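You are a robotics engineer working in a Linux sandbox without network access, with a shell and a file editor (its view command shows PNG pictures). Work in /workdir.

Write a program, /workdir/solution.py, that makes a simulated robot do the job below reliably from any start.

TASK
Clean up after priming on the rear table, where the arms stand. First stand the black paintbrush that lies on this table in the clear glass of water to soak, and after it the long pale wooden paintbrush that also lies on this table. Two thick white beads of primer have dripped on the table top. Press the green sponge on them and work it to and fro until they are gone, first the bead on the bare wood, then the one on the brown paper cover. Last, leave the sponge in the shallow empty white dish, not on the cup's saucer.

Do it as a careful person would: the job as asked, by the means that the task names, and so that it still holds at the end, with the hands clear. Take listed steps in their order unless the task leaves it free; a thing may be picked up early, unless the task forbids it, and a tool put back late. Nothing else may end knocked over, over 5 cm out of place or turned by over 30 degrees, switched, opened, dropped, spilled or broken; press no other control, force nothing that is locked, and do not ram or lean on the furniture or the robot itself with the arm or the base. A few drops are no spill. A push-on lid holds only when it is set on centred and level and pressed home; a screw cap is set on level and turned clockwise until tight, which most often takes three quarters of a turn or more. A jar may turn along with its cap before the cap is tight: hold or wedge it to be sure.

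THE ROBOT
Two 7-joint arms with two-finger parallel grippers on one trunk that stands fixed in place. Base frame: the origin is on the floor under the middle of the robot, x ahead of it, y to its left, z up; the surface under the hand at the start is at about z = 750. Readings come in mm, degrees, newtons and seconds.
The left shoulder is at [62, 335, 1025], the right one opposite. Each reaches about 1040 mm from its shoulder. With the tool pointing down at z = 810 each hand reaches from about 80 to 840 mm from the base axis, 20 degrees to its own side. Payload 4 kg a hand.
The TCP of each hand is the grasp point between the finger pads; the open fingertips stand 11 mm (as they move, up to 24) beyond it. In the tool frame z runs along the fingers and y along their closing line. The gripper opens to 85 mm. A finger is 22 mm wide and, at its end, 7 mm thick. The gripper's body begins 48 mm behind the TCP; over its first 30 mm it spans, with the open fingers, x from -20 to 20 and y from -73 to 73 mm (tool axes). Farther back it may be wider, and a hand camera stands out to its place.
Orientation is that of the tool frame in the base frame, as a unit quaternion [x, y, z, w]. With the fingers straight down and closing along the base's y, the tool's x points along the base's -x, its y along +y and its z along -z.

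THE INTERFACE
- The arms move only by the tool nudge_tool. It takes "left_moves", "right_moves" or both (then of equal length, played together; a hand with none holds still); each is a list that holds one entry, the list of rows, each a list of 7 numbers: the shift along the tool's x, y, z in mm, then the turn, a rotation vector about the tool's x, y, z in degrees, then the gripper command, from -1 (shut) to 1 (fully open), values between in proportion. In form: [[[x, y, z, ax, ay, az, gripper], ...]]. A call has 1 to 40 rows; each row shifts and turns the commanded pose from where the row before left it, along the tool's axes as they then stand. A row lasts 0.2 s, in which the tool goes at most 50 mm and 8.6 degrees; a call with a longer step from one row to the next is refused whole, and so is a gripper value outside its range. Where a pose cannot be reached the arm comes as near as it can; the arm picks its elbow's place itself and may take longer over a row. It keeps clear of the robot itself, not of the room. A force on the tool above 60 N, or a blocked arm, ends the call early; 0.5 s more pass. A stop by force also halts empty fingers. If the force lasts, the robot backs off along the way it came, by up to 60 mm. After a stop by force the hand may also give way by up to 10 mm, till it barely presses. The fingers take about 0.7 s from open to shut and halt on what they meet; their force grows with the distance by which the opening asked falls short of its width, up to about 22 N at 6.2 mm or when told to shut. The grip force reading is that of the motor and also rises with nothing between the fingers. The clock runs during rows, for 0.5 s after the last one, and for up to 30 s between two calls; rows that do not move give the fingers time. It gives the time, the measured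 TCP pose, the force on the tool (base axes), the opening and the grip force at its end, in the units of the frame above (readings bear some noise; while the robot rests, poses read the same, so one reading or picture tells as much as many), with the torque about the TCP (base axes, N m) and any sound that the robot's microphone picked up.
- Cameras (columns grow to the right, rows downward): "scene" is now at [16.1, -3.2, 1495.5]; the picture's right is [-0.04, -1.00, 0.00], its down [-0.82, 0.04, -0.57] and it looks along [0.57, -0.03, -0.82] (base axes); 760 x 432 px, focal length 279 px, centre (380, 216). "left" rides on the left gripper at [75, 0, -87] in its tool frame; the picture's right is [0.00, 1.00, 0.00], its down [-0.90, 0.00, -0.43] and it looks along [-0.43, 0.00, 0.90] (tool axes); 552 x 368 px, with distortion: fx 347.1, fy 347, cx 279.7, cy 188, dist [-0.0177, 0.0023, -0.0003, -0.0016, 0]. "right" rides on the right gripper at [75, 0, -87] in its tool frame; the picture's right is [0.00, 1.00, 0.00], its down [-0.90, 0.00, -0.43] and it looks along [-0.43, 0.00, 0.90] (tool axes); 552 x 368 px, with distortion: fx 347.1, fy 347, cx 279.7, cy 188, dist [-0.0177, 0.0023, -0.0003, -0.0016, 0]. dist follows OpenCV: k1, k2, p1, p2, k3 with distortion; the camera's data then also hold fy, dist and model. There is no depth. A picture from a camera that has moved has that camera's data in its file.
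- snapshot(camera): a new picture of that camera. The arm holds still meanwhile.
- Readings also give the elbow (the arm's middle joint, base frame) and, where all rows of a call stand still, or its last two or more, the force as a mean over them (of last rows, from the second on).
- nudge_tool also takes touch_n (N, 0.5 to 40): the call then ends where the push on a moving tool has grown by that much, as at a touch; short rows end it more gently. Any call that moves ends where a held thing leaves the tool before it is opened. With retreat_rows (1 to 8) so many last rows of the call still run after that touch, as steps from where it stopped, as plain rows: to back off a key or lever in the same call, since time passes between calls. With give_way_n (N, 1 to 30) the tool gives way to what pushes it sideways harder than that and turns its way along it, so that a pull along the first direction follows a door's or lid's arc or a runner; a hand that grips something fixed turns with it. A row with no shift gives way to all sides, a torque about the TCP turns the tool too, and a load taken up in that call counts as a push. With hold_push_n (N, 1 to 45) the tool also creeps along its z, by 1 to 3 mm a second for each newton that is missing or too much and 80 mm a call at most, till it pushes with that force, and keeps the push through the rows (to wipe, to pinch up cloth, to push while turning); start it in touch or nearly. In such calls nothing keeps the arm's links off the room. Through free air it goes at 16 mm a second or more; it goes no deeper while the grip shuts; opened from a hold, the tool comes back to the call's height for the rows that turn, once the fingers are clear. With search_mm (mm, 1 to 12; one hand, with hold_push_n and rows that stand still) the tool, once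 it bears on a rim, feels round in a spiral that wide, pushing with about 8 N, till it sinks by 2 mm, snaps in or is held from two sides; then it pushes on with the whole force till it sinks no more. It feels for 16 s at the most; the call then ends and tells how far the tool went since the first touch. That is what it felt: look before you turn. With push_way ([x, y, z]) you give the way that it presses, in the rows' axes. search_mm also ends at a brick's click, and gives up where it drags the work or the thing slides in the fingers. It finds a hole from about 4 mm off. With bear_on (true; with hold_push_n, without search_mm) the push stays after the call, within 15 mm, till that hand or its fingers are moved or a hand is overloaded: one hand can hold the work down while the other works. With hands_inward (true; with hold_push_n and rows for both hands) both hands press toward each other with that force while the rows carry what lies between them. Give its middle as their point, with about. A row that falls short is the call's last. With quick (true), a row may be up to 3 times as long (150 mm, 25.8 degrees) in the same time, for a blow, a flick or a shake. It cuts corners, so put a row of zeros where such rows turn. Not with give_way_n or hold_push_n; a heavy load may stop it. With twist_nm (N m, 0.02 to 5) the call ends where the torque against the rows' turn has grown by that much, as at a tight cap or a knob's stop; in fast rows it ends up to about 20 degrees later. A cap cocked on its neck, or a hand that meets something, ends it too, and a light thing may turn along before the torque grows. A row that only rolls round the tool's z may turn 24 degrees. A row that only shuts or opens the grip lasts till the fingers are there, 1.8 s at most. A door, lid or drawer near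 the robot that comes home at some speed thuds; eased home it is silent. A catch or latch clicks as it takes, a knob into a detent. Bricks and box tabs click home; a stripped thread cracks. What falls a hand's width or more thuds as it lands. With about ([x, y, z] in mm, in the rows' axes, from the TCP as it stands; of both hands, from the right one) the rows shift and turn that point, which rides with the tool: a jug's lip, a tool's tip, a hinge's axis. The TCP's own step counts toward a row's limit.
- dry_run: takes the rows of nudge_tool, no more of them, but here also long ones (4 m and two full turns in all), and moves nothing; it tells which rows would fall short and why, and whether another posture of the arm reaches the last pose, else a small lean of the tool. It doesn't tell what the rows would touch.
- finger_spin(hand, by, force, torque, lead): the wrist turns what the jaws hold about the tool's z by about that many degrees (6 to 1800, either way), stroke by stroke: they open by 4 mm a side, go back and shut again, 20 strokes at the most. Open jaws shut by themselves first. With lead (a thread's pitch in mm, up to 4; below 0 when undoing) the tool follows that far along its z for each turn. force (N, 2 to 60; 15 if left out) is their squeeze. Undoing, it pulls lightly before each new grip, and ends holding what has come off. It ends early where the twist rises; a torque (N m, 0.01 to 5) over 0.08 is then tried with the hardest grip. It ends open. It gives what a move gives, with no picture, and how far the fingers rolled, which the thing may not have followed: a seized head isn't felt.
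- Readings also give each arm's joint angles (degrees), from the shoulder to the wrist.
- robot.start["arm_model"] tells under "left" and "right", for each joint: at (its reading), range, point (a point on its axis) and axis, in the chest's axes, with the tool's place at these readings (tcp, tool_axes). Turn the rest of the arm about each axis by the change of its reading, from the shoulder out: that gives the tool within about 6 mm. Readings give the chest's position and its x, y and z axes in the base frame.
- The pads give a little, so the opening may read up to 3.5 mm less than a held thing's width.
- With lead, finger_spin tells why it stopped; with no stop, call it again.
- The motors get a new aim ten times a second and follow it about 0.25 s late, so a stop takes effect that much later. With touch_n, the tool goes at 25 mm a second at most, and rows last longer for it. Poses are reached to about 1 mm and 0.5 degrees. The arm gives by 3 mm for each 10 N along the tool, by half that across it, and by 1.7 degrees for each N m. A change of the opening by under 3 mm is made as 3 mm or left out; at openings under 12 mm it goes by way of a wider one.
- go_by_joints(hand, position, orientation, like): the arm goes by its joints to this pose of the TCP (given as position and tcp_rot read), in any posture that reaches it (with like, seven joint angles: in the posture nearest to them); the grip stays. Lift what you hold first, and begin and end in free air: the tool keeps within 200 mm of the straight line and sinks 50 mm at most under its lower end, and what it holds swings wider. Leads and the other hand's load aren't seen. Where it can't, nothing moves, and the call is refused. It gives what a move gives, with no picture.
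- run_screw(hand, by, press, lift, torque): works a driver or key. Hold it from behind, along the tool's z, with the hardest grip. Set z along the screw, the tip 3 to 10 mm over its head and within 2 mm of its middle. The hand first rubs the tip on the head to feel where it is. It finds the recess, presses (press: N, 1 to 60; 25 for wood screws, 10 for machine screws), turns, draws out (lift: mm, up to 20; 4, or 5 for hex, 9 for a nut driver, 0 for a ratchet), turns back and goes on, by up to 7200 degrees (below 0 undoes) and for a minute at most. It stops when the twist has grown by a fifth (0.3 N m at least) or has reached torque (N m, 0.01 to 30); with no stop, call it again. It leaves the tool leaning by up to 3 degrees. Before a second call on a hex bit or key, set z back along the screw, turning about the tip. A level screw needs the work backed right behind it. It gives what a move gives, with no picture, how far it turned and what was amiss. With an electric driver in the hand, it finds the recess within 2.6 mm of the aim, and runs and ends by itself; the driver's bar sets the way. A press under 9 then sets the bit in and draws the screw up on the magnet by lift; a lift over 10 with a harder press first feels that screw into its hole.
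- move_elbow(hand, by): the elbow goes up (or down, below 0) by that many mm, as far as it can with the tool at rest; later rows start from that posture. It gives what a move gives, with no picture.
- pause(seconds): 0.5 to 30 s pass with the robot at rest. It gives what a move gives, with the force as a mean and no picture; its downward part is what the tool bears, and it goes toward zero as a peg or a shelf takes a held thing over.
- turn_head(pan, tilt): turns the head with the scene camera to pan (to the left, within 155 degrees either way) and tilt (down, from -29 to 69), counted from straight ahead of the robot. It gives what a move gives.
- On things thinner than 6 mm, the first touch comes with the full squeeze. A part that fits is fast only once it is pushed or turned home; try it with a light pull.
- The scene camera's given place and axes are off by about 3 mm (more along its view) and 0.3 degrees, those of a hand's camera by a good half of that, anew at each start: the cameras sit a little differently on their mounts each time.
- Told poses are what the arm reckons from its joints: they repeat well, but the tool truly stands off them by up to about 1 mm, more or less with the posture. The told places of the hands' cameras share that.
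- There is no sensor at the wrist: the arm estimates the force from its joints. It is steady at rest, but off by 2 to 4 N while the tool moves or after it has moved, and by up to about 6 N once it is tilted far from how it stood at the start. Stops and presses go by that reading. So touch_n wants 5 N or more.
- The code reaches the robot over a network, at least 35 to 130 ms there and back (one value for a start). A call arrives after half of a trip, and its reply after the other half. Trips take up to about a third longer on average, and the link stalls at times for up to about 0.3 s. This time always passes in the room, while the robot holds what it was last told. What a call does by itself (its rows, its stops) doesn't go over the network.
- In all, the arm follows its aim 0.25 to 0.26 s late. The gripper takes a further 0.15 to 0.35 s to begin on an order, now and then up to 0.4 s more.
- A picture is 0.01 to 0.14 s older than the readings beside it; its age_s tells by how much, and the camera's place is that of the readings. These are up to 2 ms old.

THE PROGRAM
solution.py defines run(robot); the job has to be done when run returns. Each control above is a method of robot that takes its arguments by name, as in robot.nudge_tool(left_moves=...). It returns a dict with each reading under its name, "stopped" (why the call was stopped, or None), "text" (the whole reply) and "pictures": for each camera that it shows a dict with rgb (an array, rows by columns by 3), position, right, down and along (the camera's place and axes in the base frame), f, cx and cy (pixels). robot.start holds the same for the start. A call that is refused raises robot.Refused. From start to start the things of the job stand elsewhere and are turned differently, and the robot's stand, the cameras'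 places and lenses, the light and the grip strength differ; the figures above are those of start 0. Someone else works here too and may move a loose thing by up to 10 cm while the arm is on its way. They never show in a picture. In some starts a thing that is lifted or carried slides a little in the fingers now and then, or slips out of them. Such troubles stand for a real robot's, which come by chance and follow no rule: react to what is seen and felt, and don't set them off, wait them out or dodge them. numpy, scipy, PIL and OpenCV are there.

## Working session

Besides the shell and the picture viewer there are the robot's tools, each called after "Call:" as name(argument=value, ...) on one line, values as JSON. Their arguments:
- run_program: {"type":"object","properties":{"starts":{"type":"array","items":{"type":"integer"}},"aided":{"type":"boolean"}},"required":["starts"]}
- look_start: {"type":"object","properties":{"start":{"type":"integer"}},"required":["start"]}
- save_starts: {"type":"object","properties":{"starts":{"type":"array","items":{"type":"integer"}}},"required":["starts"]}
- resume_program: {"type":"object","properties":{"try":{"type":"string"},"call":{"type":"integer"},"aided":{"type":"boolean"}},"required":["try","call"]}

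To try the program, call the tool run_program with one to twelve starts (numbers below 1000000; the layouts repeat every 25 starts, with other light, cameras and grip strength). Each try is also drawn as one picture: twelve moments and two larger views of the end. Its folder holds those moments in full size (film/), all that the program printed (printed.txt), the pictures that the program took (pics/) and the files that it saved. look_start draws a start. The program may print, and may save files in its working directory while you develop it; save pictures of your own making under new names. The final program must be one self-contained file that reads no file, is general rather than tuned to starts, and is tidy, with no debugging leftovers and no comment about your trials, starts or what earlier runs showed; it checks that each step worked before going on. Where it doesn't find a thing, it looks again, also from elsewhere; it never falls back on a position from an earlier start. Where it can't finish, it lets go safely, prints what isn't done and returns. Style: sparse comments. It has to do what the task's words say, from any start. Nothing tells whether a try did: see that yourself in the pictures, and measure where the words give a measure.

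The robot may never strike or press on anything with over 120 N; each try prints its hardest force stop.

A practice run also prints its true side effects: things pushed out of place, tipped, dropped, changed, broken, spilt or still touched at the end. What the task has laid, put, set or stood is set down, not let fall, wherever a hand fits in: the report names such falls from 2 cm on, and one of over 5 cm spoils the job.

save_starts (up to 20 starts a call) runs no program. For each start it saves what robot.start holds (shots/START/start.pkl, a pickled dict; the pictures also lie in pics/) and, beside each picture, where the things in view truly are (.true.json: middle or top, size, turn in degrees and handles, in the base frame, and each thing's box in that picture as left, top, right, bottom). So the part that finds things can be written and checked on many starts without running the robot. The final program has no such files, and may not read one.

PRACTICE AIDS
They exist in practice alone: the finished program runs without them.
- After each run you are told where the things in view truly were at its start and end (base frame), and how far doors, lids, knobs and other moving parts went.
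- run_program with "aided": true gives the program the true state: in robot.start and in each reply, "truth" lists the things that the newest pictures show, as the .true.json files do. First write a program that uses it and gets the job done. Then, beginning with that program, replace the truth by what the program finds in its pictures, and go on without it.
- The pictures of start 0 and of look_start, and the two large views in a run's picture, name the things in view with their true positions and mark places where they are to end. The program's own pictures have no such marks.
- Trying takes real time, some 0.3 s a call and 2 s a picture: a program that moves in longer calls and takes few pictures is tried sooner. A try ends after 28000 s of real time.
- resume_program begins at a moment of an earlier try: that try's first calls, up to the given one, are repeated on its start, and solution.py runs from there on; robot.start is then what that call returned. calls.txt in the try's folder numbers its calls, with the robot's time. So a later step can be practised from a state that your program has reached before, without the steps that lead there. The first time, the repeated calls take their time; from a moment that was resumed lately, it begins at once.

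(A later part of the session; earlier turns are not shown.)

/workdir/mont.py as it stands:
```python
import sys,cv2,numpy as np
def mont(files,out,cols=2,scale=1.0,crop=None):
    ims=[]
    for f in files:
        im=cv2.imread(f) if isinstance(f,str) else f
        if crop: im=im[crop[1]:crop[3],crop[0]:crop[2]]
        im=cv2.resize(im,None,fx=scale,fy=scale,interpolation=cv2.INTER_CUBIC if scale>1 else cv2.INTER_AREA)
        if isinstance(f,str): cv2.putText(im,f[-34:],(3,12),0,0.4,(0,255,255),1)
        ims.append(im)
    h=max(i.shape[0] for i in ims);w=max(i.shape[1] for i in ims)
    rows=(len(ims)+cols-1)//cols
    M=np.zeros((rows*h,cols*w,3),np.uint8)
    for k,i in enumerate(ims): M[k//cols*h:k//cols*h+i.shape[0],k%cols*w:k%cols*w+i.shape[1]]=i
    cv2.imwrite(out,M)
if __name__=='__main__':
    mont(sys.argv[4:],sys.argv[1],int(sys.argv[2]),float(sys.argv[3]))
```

Call:
run_program(starts=[0], aided=true)

```text
start 0: the program ran to its end; ended at 68 s after 44 calls; force stops 0; side effects: none; picture: runs/002_start0/film.png
truly, at the start (base frame, mm): flat paintbrush middle [673.0, 10.0, 755.0], turned 95.0 degrees; brush water glass middle [541.0, 286.0, 796.0], turned -149.0 degrees; bristle paintbrush middle [598.0, -395.0, 756.0], turned 9.0 degrees; sponge middle [496.0, -214.0, 766.0]; drip dish middle [302.0, -251.0, 758.0], turned -109.0 degrees; glass pebble middle [319.0, -61.0, 753.0], turned 90.0 degrees; plastic wrapping film middle [458.0, 80.0, 754.0], its own corners [[620.0, 26.0, 758.0], [542.0, 230.0, 754.0], [304.0, 124.0, 762.0], [375.0, -29.0, 782.0]], 90% lying open
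truly, at the end (base frame, mm): flat paintbrush middle [673.0, 10.0, 755.0], turned 95.0 degrees; brush water glass middle [541.0, 286.0, 796.0], turned -149.0 degrees; bristle paintbrush middle [598.0, -395.0, 756.0], turned 9.0 degrees; sponge middle [496.0, -214.0, 766.0]; drip dish middle [302.0, -251.0, 758.0], turned -109.0 degrees; coffee cup middle [598.0, -533.0, 783.0], turned -55.0 degrees; saucer middle [591.0, -523.0, 760.0], turned 90.0 degrees; glasses case lid middle [583.0, -678.0, 779.0], turned to -0.0 degrees (shut 0.0, open 95.0); glasses case middle [583.0, -678.0, 759.0], turned 114.0 degrees; kitchen roll middle [819.0, -311.0, 862.0], turned 90.0 degrees
truly, parts that move: easel prop leg turns from 0 (shut) to 43 (open) degrees: 42.7 at the start, 42.7 to 42.7 on the way, 42.7 at the end; glasses case lid turns from 0 (shut) to 95 (open) degrees: -0 at the start, -0 to -0 on the way, -0 at the end
-529.1, 1337.2] 42.9 [-1.2, 0.1, -0.1] None [] 44.2 0.61
touch 0.0 [400.0, -379.5, 772.1] 42.9 [-1.5, -0.8, 1.7] stopped in row 20 (right hand): the force on the tool changed by as much as was asked; the commanded pose now lies on the row's line, as far along as the tool got
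move right [ 400. -380.  790.] -> [399.6, -380.7, 789.9] [-44.1, 43.2, -51.1, 123.4, 54.3, 40.6, 135.5] [258.8, -532.7, 1335.0] 60.1 [-1.4, -0.7, 0.4] None [] 50.1 1.23
move right [ 400. -380.  790.] -> [400.6, -379.8, 789.9] [-43.2, 42.7, -50.5, 123.8, 55.0, 40.0, 133.8] [259.9, -528.1, 1338.0] 60.1 [-1.5, -0.3, 0.6] None [] 50.9 0.62
touch 0.4 [400.2, -379.7, 768.9] 60.1 [-0.5, -0.9, 1.7] stopped in row 25 (right hand): the force on the tool changed by as much as was asked; the commanded pose now lies on the row's line, as far along as the tool got
move right [ 400. -380.  790.] -> [400.2, -379.7, 790.0] [-43.3, 42.6, -50.4, 123.9, 54.9, 39.9, 134.0] [260.1, -529.1, 1338.0] 85.1 [-0.9, 0.9, -0.4] None [] 57.6 1.31
move right [ 400. -380.  790.] -> [400.2, -380.6, 789.7] [-44.1, 42.9, -50.8, 123.8, 54.6, 39.7, 134.8] [258.2, -532.0, 1337.2] 84.8 [-1.1, 0.2, -0.5] None [] 58.4 0.62
touch 1 [400.5, -380.8, 761.0] 85.1 [-1.3, -1.0, 1.0] stopped in row 32 (right hand): the force on the tool changed by as much as was asked; the commanded pose now lies on the row's line, as far along as the tool got
time: 65.4
left_position: [401.1, 399.3, 1099.3]
left_tcp_rot: [0.001, 1.0, 0.0, 0.0]
left_ft_force: [1.3, 1.0, -1.5]
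left_moment: [-0.16, 0.16, -0.03]
left_opening: 85.1
left_grip_force: 0.2
left_joint angles: [-70.3, 17.4, -77.1, 90.1, 17.0, 86.1, 172.7]
left_elbow: [91.2, 446.1, 1427.9]
right_position: [400.5, -380.8, 761.0]
right_tcp_rot: [0.002, 1.0, 0.003, 0.0]
right_ft_force: [-1.3, -1.0, 1.0]
right_moment: [0.0, -0.13, -0.08]
right_opening: 85.1
right_grip_force: 0.5
right_joint angles: [-40.6, 45.8, -45.7, 124.8, 60.4, 35.8, 129.9]
right_elbow: [282.1, -530.1, 1322.2]
right joints allow a turn about the tool's z of: [360.0, -60.0]
chest position: [-0.0, 0.0, 1024.8]
chest axes: [[1.0, 0.0, 0.0], [0.0, 1.0, 0.0], [0.0, 0.0, 1.0]]
head pan, tilt: [-2.5, 55.0]
stopped in row 32 (right hand): the force on the tool changed by as much as was asked; the commanded pose now lies on the row's line, as far along as the tool got
move right [ 400. -380.  900.] -> [399.1, -379.0, 899.6] [-55.3, 32.3, -67.0, 116.7, 36.9, 55.7, 149.3] [178.1, -516.0, 1383.8] 85.1 [-0.8, 0.0, -0.8] None [] 66.7 1.62
[]
```

```bash
cd /workdir; ls runs/002_start0 runs/002_start0/pics; head -c 9000 runs/002_start0/printed.txt | cut -c1-900; head -20 runs/002_start0/calls.txt | cut -c1-200
```

```text
runs/002_start0:
calls.txt
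film
film.png
pics
printed.txt
solution.py

runs/002_start0/pics:
000_left.json
000_left.png
000_right.json
000_right.png
000_scene.json
000_scene.png
002_left.json
002_left.png
006_left.json
006_left.png
009_left.json
009_left.png
011_left.json
011_left.png
015_right.json
015_right.png
018_right.json
018_right.png
020_right.json
020_right.png
024_right.json
024_right.png
029_right.json
029_right.png
034_right.json
034_right.png
039_right.json
039_right.png
044_right.json
044_right.png
049_right.json
049_right.png
054_scene.json
054_scene.png
/workdir/runs/002_start0 True 3.13.15 (main, Aug  5 2026, 12:25:43) [GCC 15.3.0] 2
[{'name': 'flat paintbrush', 'centre': [673.0, 10.0, 755.0], 'size': [217.0, 16.0, 11.0], 'yaw': 95.0, 'tilt': 1, 'foot_top_z': [748.0, 762.0]}, {'name': 'brush water glass', 'centre': [541.0, 286.0, 796.0], 'size': [80.0, 78.0, 92.0], 'yaw': -149.0, 'tilt': 0, 'foot_top_z': [750.0, 842.0]}, {'name': 'bristle paintbrush', 'centre': [598.0, -395.0, 756.0], 'size': [272.0, 18.0, 13.0], 'yaw': 9.0, 'tilt': 1, 'foot_top_z': [748.0, 764.0]}, {'name': 'sponge', 'centre': [496.0, -214.0, 766.0], 'corners': [[443.0, -221.0, 779.0], [482.0, -266.0, 753.0], [550.0, -207.0, 753.0], [510.0, -162.0, 767.0]], 'top_z': 782.0}, {'name': 'drip dish', 'centre': [302.0, -251.0, 758.0], 'size': [112.0, 109.0, 16.0], 'yaw': -109.0, 'tilt': 0, 'foot_top_z': [750.0, 766.0]}, {'name': 'glass pebble', 'centre': [319.0, -61.0, 753.0], 'size': [18.0, 17.0, 6.0], 'yaw': 90.0, 'tilt': 0, 'foot_top_z': [750.0, 756.0]
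move left [ 560.  100. 1000.] -> [560.2, 100.2, 1000.5] [15.9, 36.4, -16.9, 65.1, 9.9, 79.9, 148.6] [300.0, 267.9, 1364.1] 85.1 [0.7, 1.9, -1.2] None [] 2.0 1.59
time: 2.0
left_position: [560.2, 100.2, 1000.5]
left_tcp_rot: [0.0, 1.0, -0.001, -0.001]
left_ft_force: [0.7, 1.9, -1.2]
left_moment: [-0.28, 0.09, -0.03]
left_opening: 85.1
left_grip_force: 0.1
left_joint angles: [15.9, 36.4, -16.9, 65.1, 9.9, 79.9, 148.6]
left_elbow: [300.0, 267.9, 1364.1]
right_position: [404.0, -218.5, 1100.2]
right_tcp_rot: [0.0, 1.0, 0.0, 0.0]
right_ft_force: [0.0, 0.4, -0.1]
right_moment: [-0.1, 0.06, -0.03]
right_opening: 85.1
right_grip_force: 0.0
right_joint angles: [-36.7, 19.4, -74.9, 87.9, 18.8, 87.0, 141.7]
right_elbow: [162.0, -417.9, 1424.0]
left joints allow a turn about the tool's z of: [30.0, -360.0]
chest position: [-0.1, 0.0, 1024.8]
chest axes: [[1.0, 0.0, 0.0001], [0.0, 1.0, 0.0], [-0.0001, 0.0, 1.0]]
head pan, tilt: [-2.5, 55.0]
['stopped', 'text', 'time', 'left_position', 'left_tcp_rot', 'left_ft_force', 'left_moment', 'left_opening', 'left_grip_force', 'left_joint angles', 'left_elbow', 'right_position', 'right_tcp_rot', 'right_ft_force', 'right_moment', 'right_opening', 'right_grip_force', 'right_joint angles', 'right_elbow', "left joints allow a turn about the tool's z of", 'chest position', 'chest axes', 'head pan, tilt', 'truth', 'pictures']
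taken
['stopped', 'text', 'taken', 'truth', 'pictures']
{'stopped': None, 'text': 'left hand would fall short: row 2, 3 (row 2: joint 4 at its end (1 is at the shoulder); short by 326.0 mm and 0.0 degrees; no clear posture reaches the last pose from here)', 'left hand would fall short': 'row 2, 3 (row 2: joint 4 at its end (1 is at the shoulder); short by 326.0 mm and 0.0 degrees; no clear posture reaches the last pose from here)', 'truth': [{'name': 'flat paintbrush', 'centre': [673.0, 10.0, 755.0], 'size': [217.0, 16.0, 11.0], 'yaw': 95.0, 'tilt': 1, 'foot_top_z': [748.0, 762.0]}, {'name': 'brush water glass', 'centre': [541.0, 286.0, 796.0], 'size': [80.0, 78.0, 92.0], 'yaw': -149.0, 'tilt': 0, 'foot_top_z': [750.0, 842.0]}, {'name': 'bristle paintbrush', 'centre': [598.0, -395.0, 756.0], 'size': [272.0, 18.0, 13.0], 'yaw': 9.0, 'tilt': 1, 'foot_top_z': [748.0, 764.0]}, {'name': 'sponge', 'centre': [496.0, -214.0, 766.0], 'corners': [[443.
{'stopped': None, 'text': 'every row is in reach', 'every row is in reach': '', 'truth': [{'name': 'flat paintbrush', 'centre': [673.0, 10.0, 755.0], 'size': [217.0, 16.0, 11.0], 'yaw': 95.0, 'tilt': 1, 'foot_top_z': [748.0, 762.0]}, {'name': 'brush water glass', 'centre': [541.0, 286.0, 796.0], 'size': [80.0, 78.0, 92.0], 'yaw': -149.0, 'tilt': 0, 'foot_top_z': [750.0, 842.0]}, {'name': 'bristle paintbrush', 'centre': [598.0, -395.0, 756.0], 'size': [272.0, 18.0, 13.0], 'yaw': 9.0, 'tilt': 1, 'foot_top_z': [748.0, 764.0]}, {'name': 'sponge', 'centre': [496.0, -214.0, 766.0], 'corners': [[443.0, -221.0, 779.0], [482.0, -266.0, 753.0], [550.0, -207.0, 753.0], [510.0, -162.0, 767.0]], 'top_z': 782.0}, {'name': 'drip dish', 'centre': [302.0, -251.0, 758.0], 'size': [112.0, 109.0, 16.0], 'yaw': -109.0, 'tilt': 0, 'foot_top_z': [750.0, 766.0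]}, {'name': 'plastic wrapping film', 'centre': [458
move left [673.  10. 860.] -> [673.3, 9.8, 861.0] [24.3, 65.1, -13.5, 31.9, 12.5, 83.7, 143.7] [408.9, 178.0, 1202.9] 85.1 [0.7, 2.0, -1.2] None [] 4.6 1.83
move left [541. 286. 950.] -> [541.1, 285.1, 948.5] [-8.4, 30.3, -21.4, 86.9, 11.7, 65.0, 164.5] [267.0, 367.1, 1389.1] 85.1 [1.3, 1.5, -2.5] None [] 7.6 2.28
move left [270. 200. 880.] -> [269.0, 201.3, 879.4] [4.3, 10.0, -30.6, 134.7, 8.6, 36.9, 138.7] [130.1, 330.8, 1440.0] 85.1 [1.9, 3.0, -1.9] None [] 10.0 1.84
move left [ 400.  400. 1100.] -> [401.3, 399.3, 1099.8] [-70.6, 17.5, -77.3, 90.0, 16.9, 86.1, 172.8] [90.0, 447.1, 1427.9] 85.1 [0.9, 2.5, -2.5] None [] 14.3 2.93
move right [ 600. -395.  880.] -> [599.9, -395.1, 879.6] [-26.5, 45.8, -36.2, 78.6, 27.5, 64.7, 86.5] [325.0, -469.0, 1321.0] 85.1 [-2.0, 0.3, 0.1] None [] 17.0 2.18
move right [ 520. -200.  880.] -> [518.7, -200.2, 879.2] [-16.6, 45.6, -56.3, 93.6, 41.8, 64.0, 129.2] [342.2, -423.1, 1323.0] 85.1 [-0.8, -0.2, 0.0] None [] 19.9 2.01
move right [ 330. -250.  880.] -> [330.0, -249.8, 880.4] [-35.0, 26.8, -67.7, 128.2, 35.1, 46.8, 123.5] [206.1, -444.1, 1403.0] 85.1 [-0.5, -1.7, -0.2] None [] 21.6 1.26
move right [ 400. -380.  790.] -> [400.7, -378.7, 789.7] [-43.9, 43.1, -51.2, 123.8, 55.1, 40.1, 134.5] [259.0, -532.2, 1336.0] 0.0 [-0.1, -0.2, 0.4] None [] 23.9 1.83
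move right [ 400. -380.  790.] -> [400.1, -380.6, 790.0] [-43.6, 42.7, -50.8, 124.0, 55.3, 40.0, 133.7] [259.0, -530.1, 1337.0] 0.0 [0.0, 0.1, -0.4] None [] 25.4 1.28
touch -1 [400.6, -380.1, 774.0] 0.0 [-0.1, -2.4, 0.6] stopped in row 18 (right hand): the force on the tool changed by as much as was asked; the commanded pose now lies on the row's line, as far along as the tool got
move right [ 400. -380.  790.] -> [399.1, -380.2, 789.3] [-43.5, 43.0, -50.8, 123.7, 54.8, 40.6, 134.2] [259.8, -530.9, 1336.2] 16.8 [-1.1, -1.3, -1.2] None [] 30.8 1.21
move right [ 400. -380.  790.] -> [399.9, -380.3, 790.5] [-44.2, 42.9, -51.1, 123.9, 54.8, 39.9, 134.5] [257.0, -533.0, 1336.0] 16.8 [-1.0, 0.1, -0.6] None [] 31.6 0.84
touch -0.6 [400.7, -380.0, 774.2] 16.8 [-2.4, 0.1, 0.4] stopped in row 18 (right hand): the force on the tool changed by as much as was asked; the commanded pose now lies on the row's line, as far along as the tool got
move right [ 400. -380.  790.] -> [399.5, -380.2, 789.8] [-43.6, 42.7, -50.8, 124.0, 55.3, 40.0, 134.2] [259.1, -529.9, 1336.9] 30.0 [-1.3, -1.0, -1.1] None [] 37.1 
1 2.0 s nudge_tool
2 2.0 s snapshot
3 2.1 s dry_run
4 2.1 s dry_run
5 4.6 s nudge_tool
6 4.7 s snapshot
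7 7.6 s nudge_tool
8 7.7 s snapshot
9 10.0 s nudge_tool
10 10.1 s snapshot
11 14.3 s nudge_tool
12 17.0 s nudge_tool
13 17.1 s snapshot
14 19.9 s nudge_tool
15 19.9 s snapshot
16 21.6 s nudge_tool
17 21.6 s snapshot
18 23.9 s nudge_tool
19 25.4 s nudge_tool
20 25.4 s snapshot
```

```bash
cd /workdir; grep touch runs/002_start0/printed.txt | cut -c1-80; cd runs/002_start0/pics; python3 /workdir/mont.py /workdir/view/a.png 3 1.15 002_left.png 006_left.png 009_left.png 011_left.png 015_right.png 018_right.png 020_right.png 024_right.png 034_right.png
```

```text
touch -1 [400.6, -380.1, 774.0] 0.0 [-0.1, -2.4, 0.6] stopped in row 18 (right h
touch -0.6 [400.7, -380.0, 774.2] 16.8 [-2.4, 0.1, 0.4] stopped in row 18 (right
touch -0.3 [400.5, -379.9, 773.6] 30.0 [-0.6, 0.2, 1.5] stopped in row 19 (right
touch 0.0 [400.0, -379.5, 772.1] 42.9 [-1.5, -0.8, 1.7] stopped in row 20 (right
touch 0.4 [400.2, -379.7, 768.9] 60.1 [-0.5, -0.9, 1.7] stopped in row 25 (right
touch 1 [400.5, -380.8, 761.0] 85.1 [-1.3, -1.0, 1.0] stopped in row 32 (right h
```

View /workdir/view/a.png

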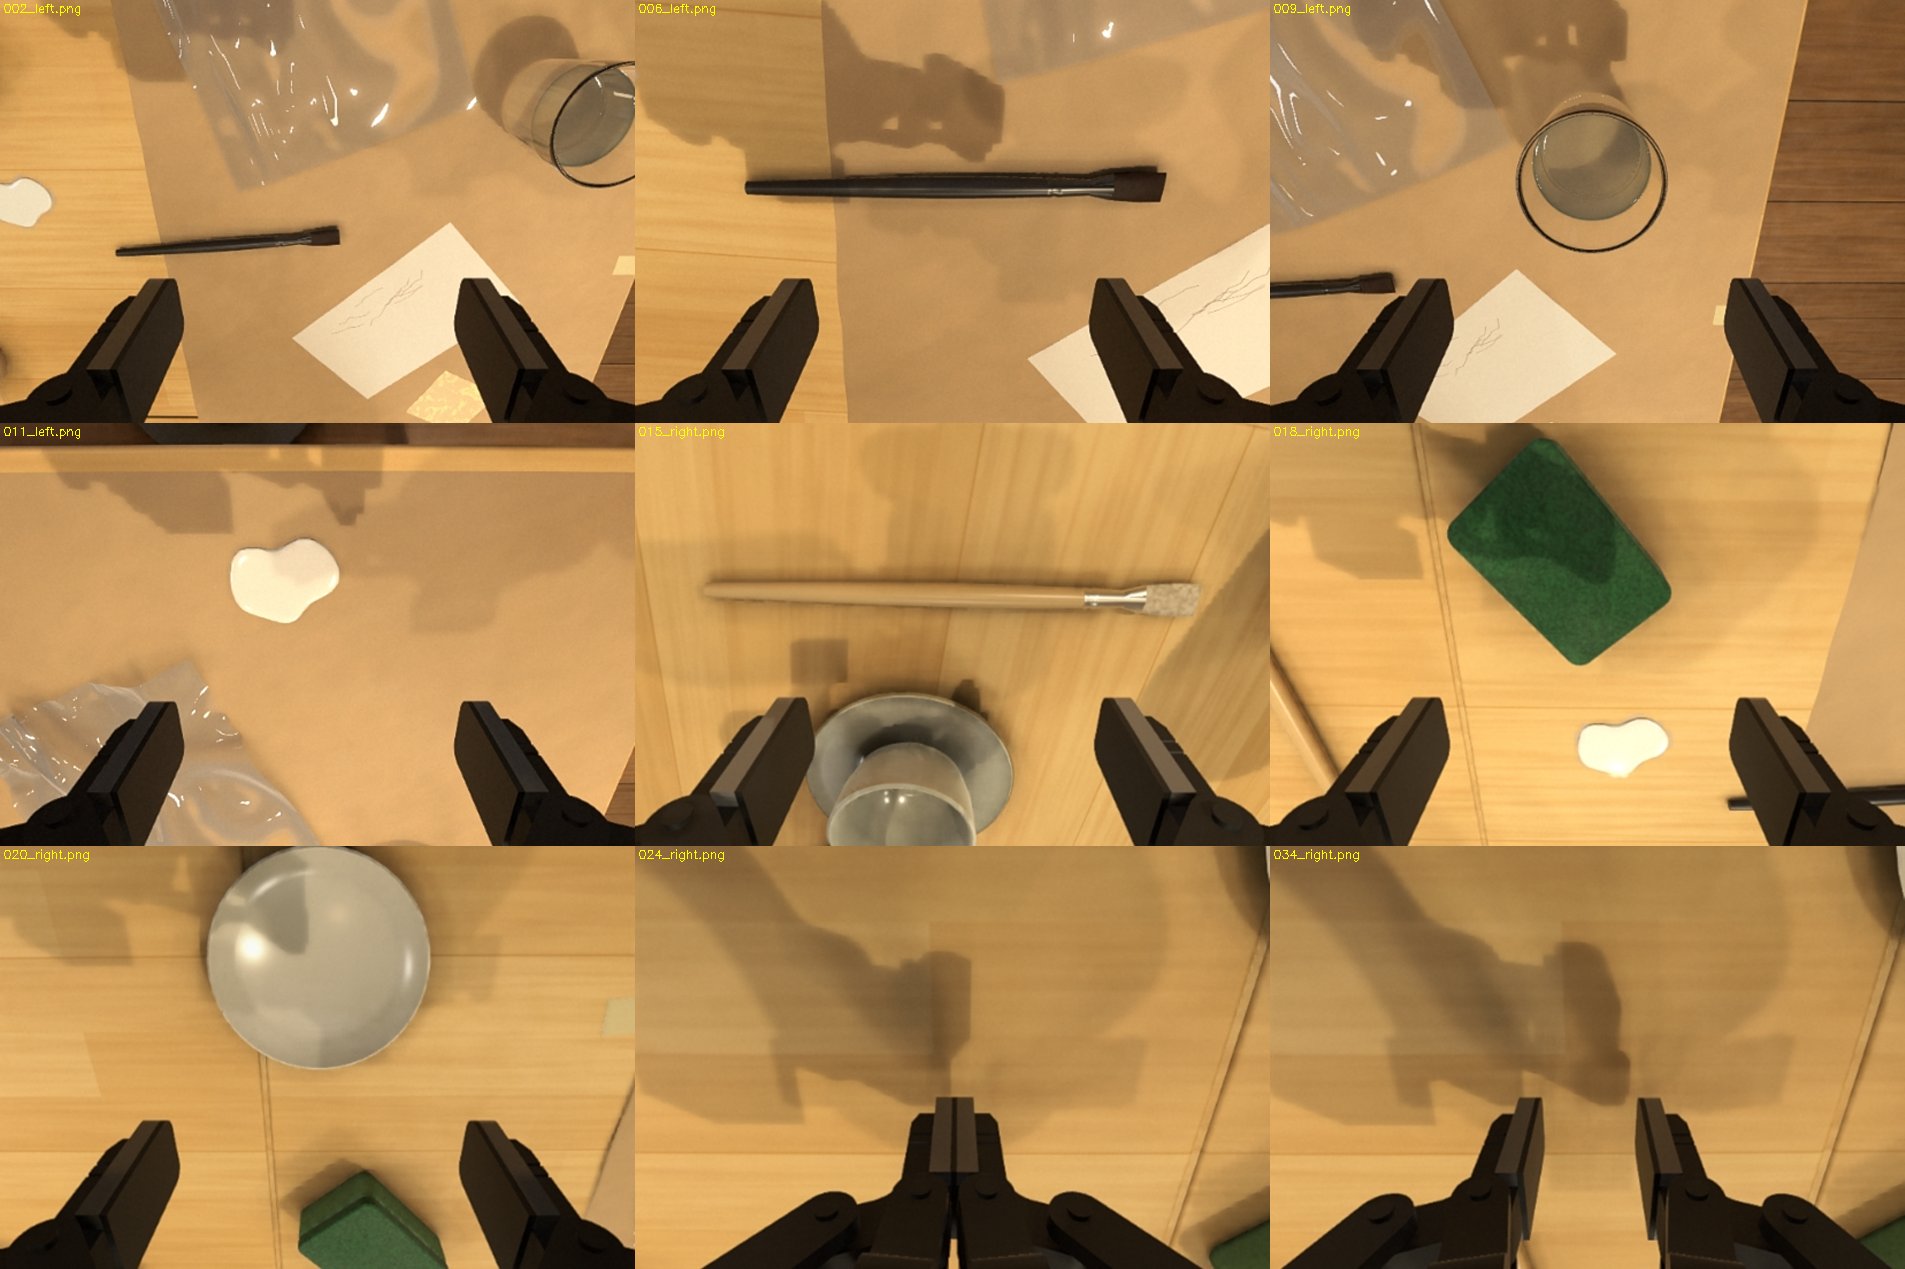

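View /workdir/runs/002_start0/film.png

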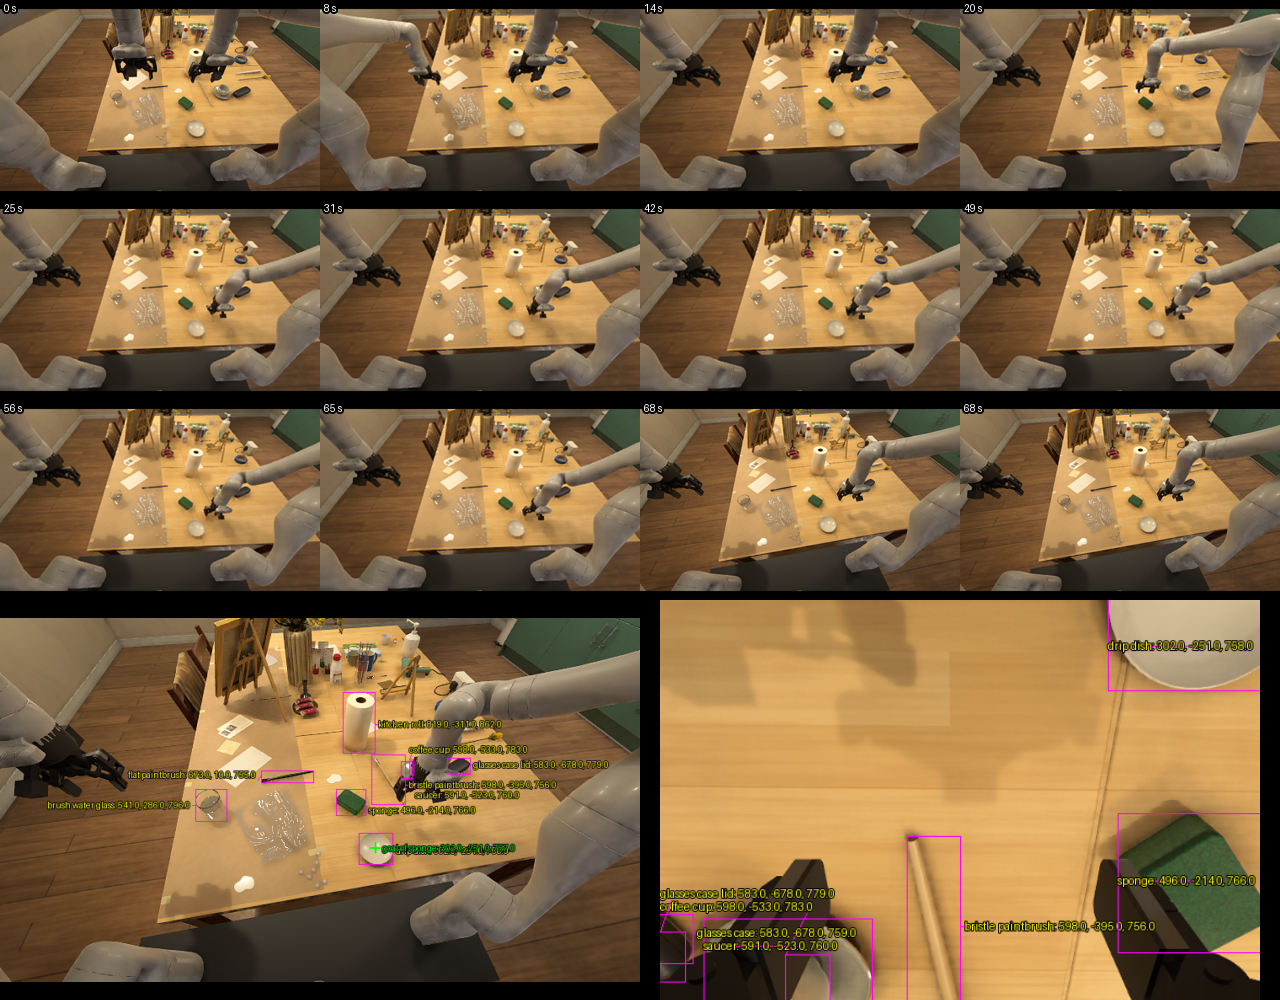

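```bash
mkdir -p /workdir/dev; cd /workdir/dev; cat > a_head.py <<'E'
"""Stand two paintbrushes in the water glass, wipe up two beads of primer, leave the sponge in the dish."""
from collections import namedtuple
from itertools import product

import cv2
import numpy as np
from scipy.optimize import minimize
from scipy.spatial.transform import Rotation

HANDS = ("left", "right")
OTHER = {"left": "right", "right": "left"}
SIDE = {"left": 1.0, "right": -1.0}
UP = np.array([0.0, 0.0, 1.0])

# Lengths are in mm, angles in degrees.
TABLE = 750.0
GLASS_RIM, GLASS_FLOOR, GLASS_RADIUS = TABLE + 92, TABLE + 9, 38.5
SPONGE_SIZE = np.array([88.0, 60.0, 31.0])
DISH_RIM, DISH_RADIUS = TABLE + 15, 55.0
CAMERA_AT = np.array([75.0, 0.0, -87.0])
CAMERA_ALONG = np.array([-0.43, 0.0, 0.903])


class Trouble(Exception):
    """A step did not work."""


def unit(v):
    v = np.asarray(v, float)
    return v / np.maximum(np.linalg.norm(v, axis=-1, keepdims=True), 1e-9)


def heading(degrees):
    a = np.radians(degrees)
    return np.stack([np.cos(a), np.sin(a), np.zeros_like(a)], -1)


def turned(axis, degrees):
    v = np.asarray(axis, float) * np.radians(degrees)[..., None]
    return Rotation.from_rotvec(v.reshape(-1, 3)).as_matrix().reshape(v.shape + (3,))


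def rotvec(R):
    return Rotation.from_matrix(R.reshape(-1, 3, 3)).as_rotvec().reshape(R.shape[:-1])


def flip(R):
    return np.swapaxes(R, -1, -2)


def apply(R, v):
    return (R @ np.asarray(v, float)[..., None])[..., 0]


def frame(x, z):
    x, z = np.broadcast_arrays(x, unit(z))
    y = unit(np.cross(z, x))
    return np.stack([np.cross(y, z), y, z], -1)


def at_height(p, z):
    return np.array([p[0], p[1], z], float)


def grid(*values):
    return np.array(list(product(*values)), float).T


def finger_reach(opening):
    return np.interp(opening, [17, 30, 43, 60, 85], [24.2, 23.6, 22.1, 18.9, 11.0])

E
cat > b_kin.py <<'E'

# ---------------------------------------------------------------- arm model and paths

def hand_balls(opening):
    """Balls (x, y, z, radius) that cover the hand, in the tool frame; the first four are the finger pads."""
    w, tip = opening / 2, finger_reach(opening)
    pads = [(0, s * (w + 3), z, 11) for z in (tip - 11, tip - 28) for s in (1, -1)]
    links = [(0, s * y, z, 20) for y, z in ((w + 12, tip - 50), (34 + 0.45 * w, -64)) for s in (1, -1)]
    body = [(0, 0, -72, 30), (0, 0, -105, 42), (0, 0, -150, 46), (0, 0, -205, 46), (0, 0, -260, 48)]
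    cameras = [(78, 0, -98, 27), (52, 0, -125, 24), (52, 25, -165, 30), (52, -25, -165, 30)]
    return np.array(pads + links + body + cameras, float)


def rod(a, b, radius, spacing=14.0):
    n = int(np.linalg.norm(np.subtract(b, a)) / spacing) + 2
    return np.column_stack([np.linspace(a, b, n), np.full(n, radius)])


class Arm:
    """Kinematics of one arm, for many postures at once."""

    def __init__(self, start, hand):
        model = start["arm_model"][hand]
        axes, origin = np.array(start["chest axes"]), np.array(start["chest position"])
        self.side = SIDE[hand]
        self.at = np.array(model["at"])
        self.low, self.high = np.array(model["range"]).T
        self.points = np.array(model["point"]) @ axes + origin
        self.axes = unit(np.array(model["axis"]) @ axes)
        self.tcp = np.array(model["tcp"]) @ axes + origin
        x, _, z = np.array(model["tool_axes"]) @ axes
        self.rot = frame(x, z)
        self.cross = np.array([np.cross(np.eye(3), w) for w in self.axes])
        self.shoulder = self.points[1]
        self.wrist_back = np.linalg.norm(self.points[5] - self.tcp)

    def forward(self, q):
        turn = np.radians(q - self.at)
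        R = np.broadcast_to(np.eye(3), q.shape[:-1] + (3, 3))
        t = np.zeros(q.shape[:-1] + (3,))
        points, axes = [], []
        for i, K in enumerate(self.cross):
            points.append(R @ self.points[i] + t)
            axes.append(R @ self.axes[i])
            a = turn[..., i, None, None]
            R = R @ (np.eye(3) + np.sin(a) * K + (1 - np.cos(a)) * (K @ K))
            t = points[-1] - R @ self.points[i]
        return R @ self.tcp + t, R @ self.rot, np.stack(points, -2), np.stack(axes, -2)

    def solve(self, q, p, R, steps):
        """Damped least squares from q; spare motion lifts the elbow and eases joints off their ends."""
        for step in range(steps + 1):
            tcp, rot, points, axes = self.forward(q)
            error = np.concatenate([(p - tcp) / 300, 0.5 * np.cross(flip(rot), flip(R)).sum(-2)], -1)
            if step == steps:
                return q, 300 * np.linalg.norm(error, axis=-1)
            J = flip(np.concatenate([np.cross(axes, tcp[:, None] - points) / 300, axes], -1))
            wish = np.zeros_like(q)
            if step == 0:
                wish[:, :3] = np.cross(axes[:, :3], points[:, 3:4] - points[:, :3]) @ [0, self.side * 4e-4, 1e-3]
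                wish += 0.01 * (np.clip(self.low + 25 - q, 0, None) - np.clip(q - self.high + 25, 0, None))
            rest = (error - apply(J, wish))[..., None]
            move = wish + (flip(J) @ np.linalg.solve(J @ flip(J) + 1e-3 * np.eye(6), rest))[..., 0]
            move /= np.maximum(1, np.abs(move).max(-1, keepdims=True) / 0.35)
            q = np.clip(q + np.degrees(move), self.low + 3, self.high - 3)

    def track(self, q, P, R):
        """Postures along paths (path, step, ...), and each path's worst miss."""
        q = np.broadcast_to(q, (len(P), 7))
        postures, worst = [], np.zeros(len(P))
        for k in range(P.shape[1]):
            q, miss = self.solve(q, P[:, k], R[:, k], 4)
            postures.append(q)
            worst = np.maximum(worst, miss)
        return np.stack(postures, 1), worst

    def stretch(self, p, R):
        return np.linalg.norm(p - self.wrist_back * R[..., 2] - self.shoulder, axis=-1)

    def strain(self, Q):
        """Cost of postures near a joint's end, and of much joint travel."""
        room = np.minimum(Q - self.low, self.high - Q).min(1)
        tight = np.clip(1 - room / [30, 20, 30, 18, 35, 18, 40], 0, None)
        return 4 * (tight ** 2).sum(-1) + np.abs(np.diff(Q, axis=1)).sum((1, 2)) / 400

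    def balls(self, q, opening):
        """Centres and radii of balls that cover the hand and the arm."""
        tcp, rot, points, _ = self.forward(q)
        hand = hand_balls(opening)
        share = np.linspace(0, 1, 6)[:, None]
        links = [points[..., a:a + 1, :] * (1 - share) + points[..., b:b + 1, :] * share for a, b in ((3, 5), (1, 3))]
        centres = np.concatenate([tcp[..., None, :] + hand[:, :3] @ flip(rot)] + links, -2)
        return centres, np.concatenate([hand[:, 3], np.full(6, 52.0), np.full(6, 58.0)])


def sweep(p0, R0, p1, R1, steps, long_way=False, arch=0.0):
    """Poses after (p0, R0) up to (p1, R1): the tool's z swings the short way and the tool rolls either way round."""
    p0, p1 = np.broadcast_arrays(np.atleast_2d(p0), np.atleast_2d(p1))
    R0, R1 = np.broadcast_to(R0, p0.shape + (3,)), np.broadcast_to(R1, p0.shape + (3,))
    z0, z1 = R0[..., 2], R1[..., 2]
    axis = unit(np.cross(z0, z1))
    swing = np.degrees(np.arccos(np.clip((z0 * z1).sum(-1), -1, 1)))
    left = flip(turned(axis, swing) @ R0) @ R1
    roll = np.degrees(np.arctan2(left[:, 1, 0], left[:, 0, 0]))
    roll = np.where(long_way, roll - np.copysign(360, roll), roll)
    t = np.arange(1, steps + 1) / steps
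    P = p0[:, None] + t[:, None] * (p1 - p0)[:, None]
    P[..., 2] += np.reshape(arch, (-1, 1)) * np.sin(np.pi * t) ** 0.7
    return P, turned(axis[:, None], swing[:, None] * t) @ R0[:, None] @ turned(UP, roll[:, None] * t)


def joined(*legs):
    return tuple(np.concatenate(part, 1) for part in zip(*legs))


def gap_to_balls(centres, radii, balls):
    """Least gap between the last axis of given balls and other balls (x, y, z, radius)."""
    gap = np.full(centres.shape[:-1], 1e3)
    for ball in balls:
        gap = np.minimum(gap, np.linalg.norm(centres - ball[:3], axis=-1) - ball[3])
    return (gap - radii).min(-1)


def gap_to_post(centres, radii, middle, radius, top):
    out = np.linalg.norm(centres[..., :2] - middle[:2], axis=-1) - radius
    over = centres[..., 2] - top
    gap = np.hypot(np.maximum(out, 0), np.maximum(over, 0)) + np.minimum(np.maximum(out, over), 0)
    return (gap - radii).min(-1)

E
cat > /tmp/t1.py <<'E'
import pickle,time,re,sys
exec(open('/workdir/dev/a_head.py').read()+open('/workdir/dev/b_kin.py').read())
s=pickle.load(open('/workdir/shots/0/start.pkl','rb'))
A={h:Arm(s,h) for h in HANDS}
D=np.diag([-1.,1,-1])
prev={h:(np.array(s[h+'_position']),D,np.array(s[h+'_joint angles'])) for h in HANDS}
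for line in open('/workdir/runs/002_start0/printed.txt'):
    m=re.match(r'move (\w+) \[.*?\] -> (\[.*?\]) (\[.*?\]) (\[.*?\])',line)
    if m:
        h=m[1];p=np.array(eval(m[2]));q=np.array(eval(m[3]))
        t,R,pts,_=A[h].forward(q)
        P,RR=sweep(prev[h][0],prev[h][1],t,R,12)
        Q,w=A[h].track(prev[h][2],P,RR)
        print(h,np.round(t-p,1),np.round(q),np.round(Q[0,-1]),np.round(w,1))
        prev[h]=(t,R,q)
P,RR=sweep(np.tile(prev[h][0],(1000,1)),D,[600,-200,900.],D,20)
t=time.time();A[h].track(q,P,RR);print(time.time()-t)
E
python3 /tmp/t1.py | (head -9; tail -2)
```

```text
left [ 0.  -0.4  0.3] [ 16.  36. -17.  65.  10.  80. 149.] [ 14.  37. -21.  65.  13.  80. 147.] [0.]
left [ 0.4  0.9 -0. ] [ 24.  65. -14.  32.  12.  84. 144.] [ 24.  65. -16.  32.  15.  84. 143.] [0.]
left [-0.4 -0.2 -0.3] [ -8.  30. -21.  87.  12.  65. 164.] [-12.  31. -28.  87.  16.  66. 161.] [0.]
left [-0.1 -0.3  0.3] [  4.  10. -31. 135.   9.  37. 139.] [ -6.  12. -43. 134.  14.  38. 133.] [0.]
left [-0.2  0.9 -0.2] [-71.  18. -77.  90.  17.  86. 173.] [-39.   7. -31.  91.   3.  84. 172.] [84.2]
right [-0.1 -0.2 -0.5] [-26.  46. -36.  79.  28.  65.  86.] [-25.  45. -34.  79.  26.  64.  88.] [0.]
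right [-0.3  0.3 -0.1] [-17.  46. -56.  94.  42.  64. 129.] [-13.  42. -49.  94.  36.  61. 134.] [0.]
right [ 0.3  0.3 -0. ] [-35.  27. -68. 128.  35.  47. 124.] [-30.  22. -58. 128.  28.  43. 132.] [0.]
right [0.2 0.3 0.1] [-44.  43. -51. 124.  55.  40. 134.] [-41.  40. -45. 124.  50.  36. 139.] [0.]
```

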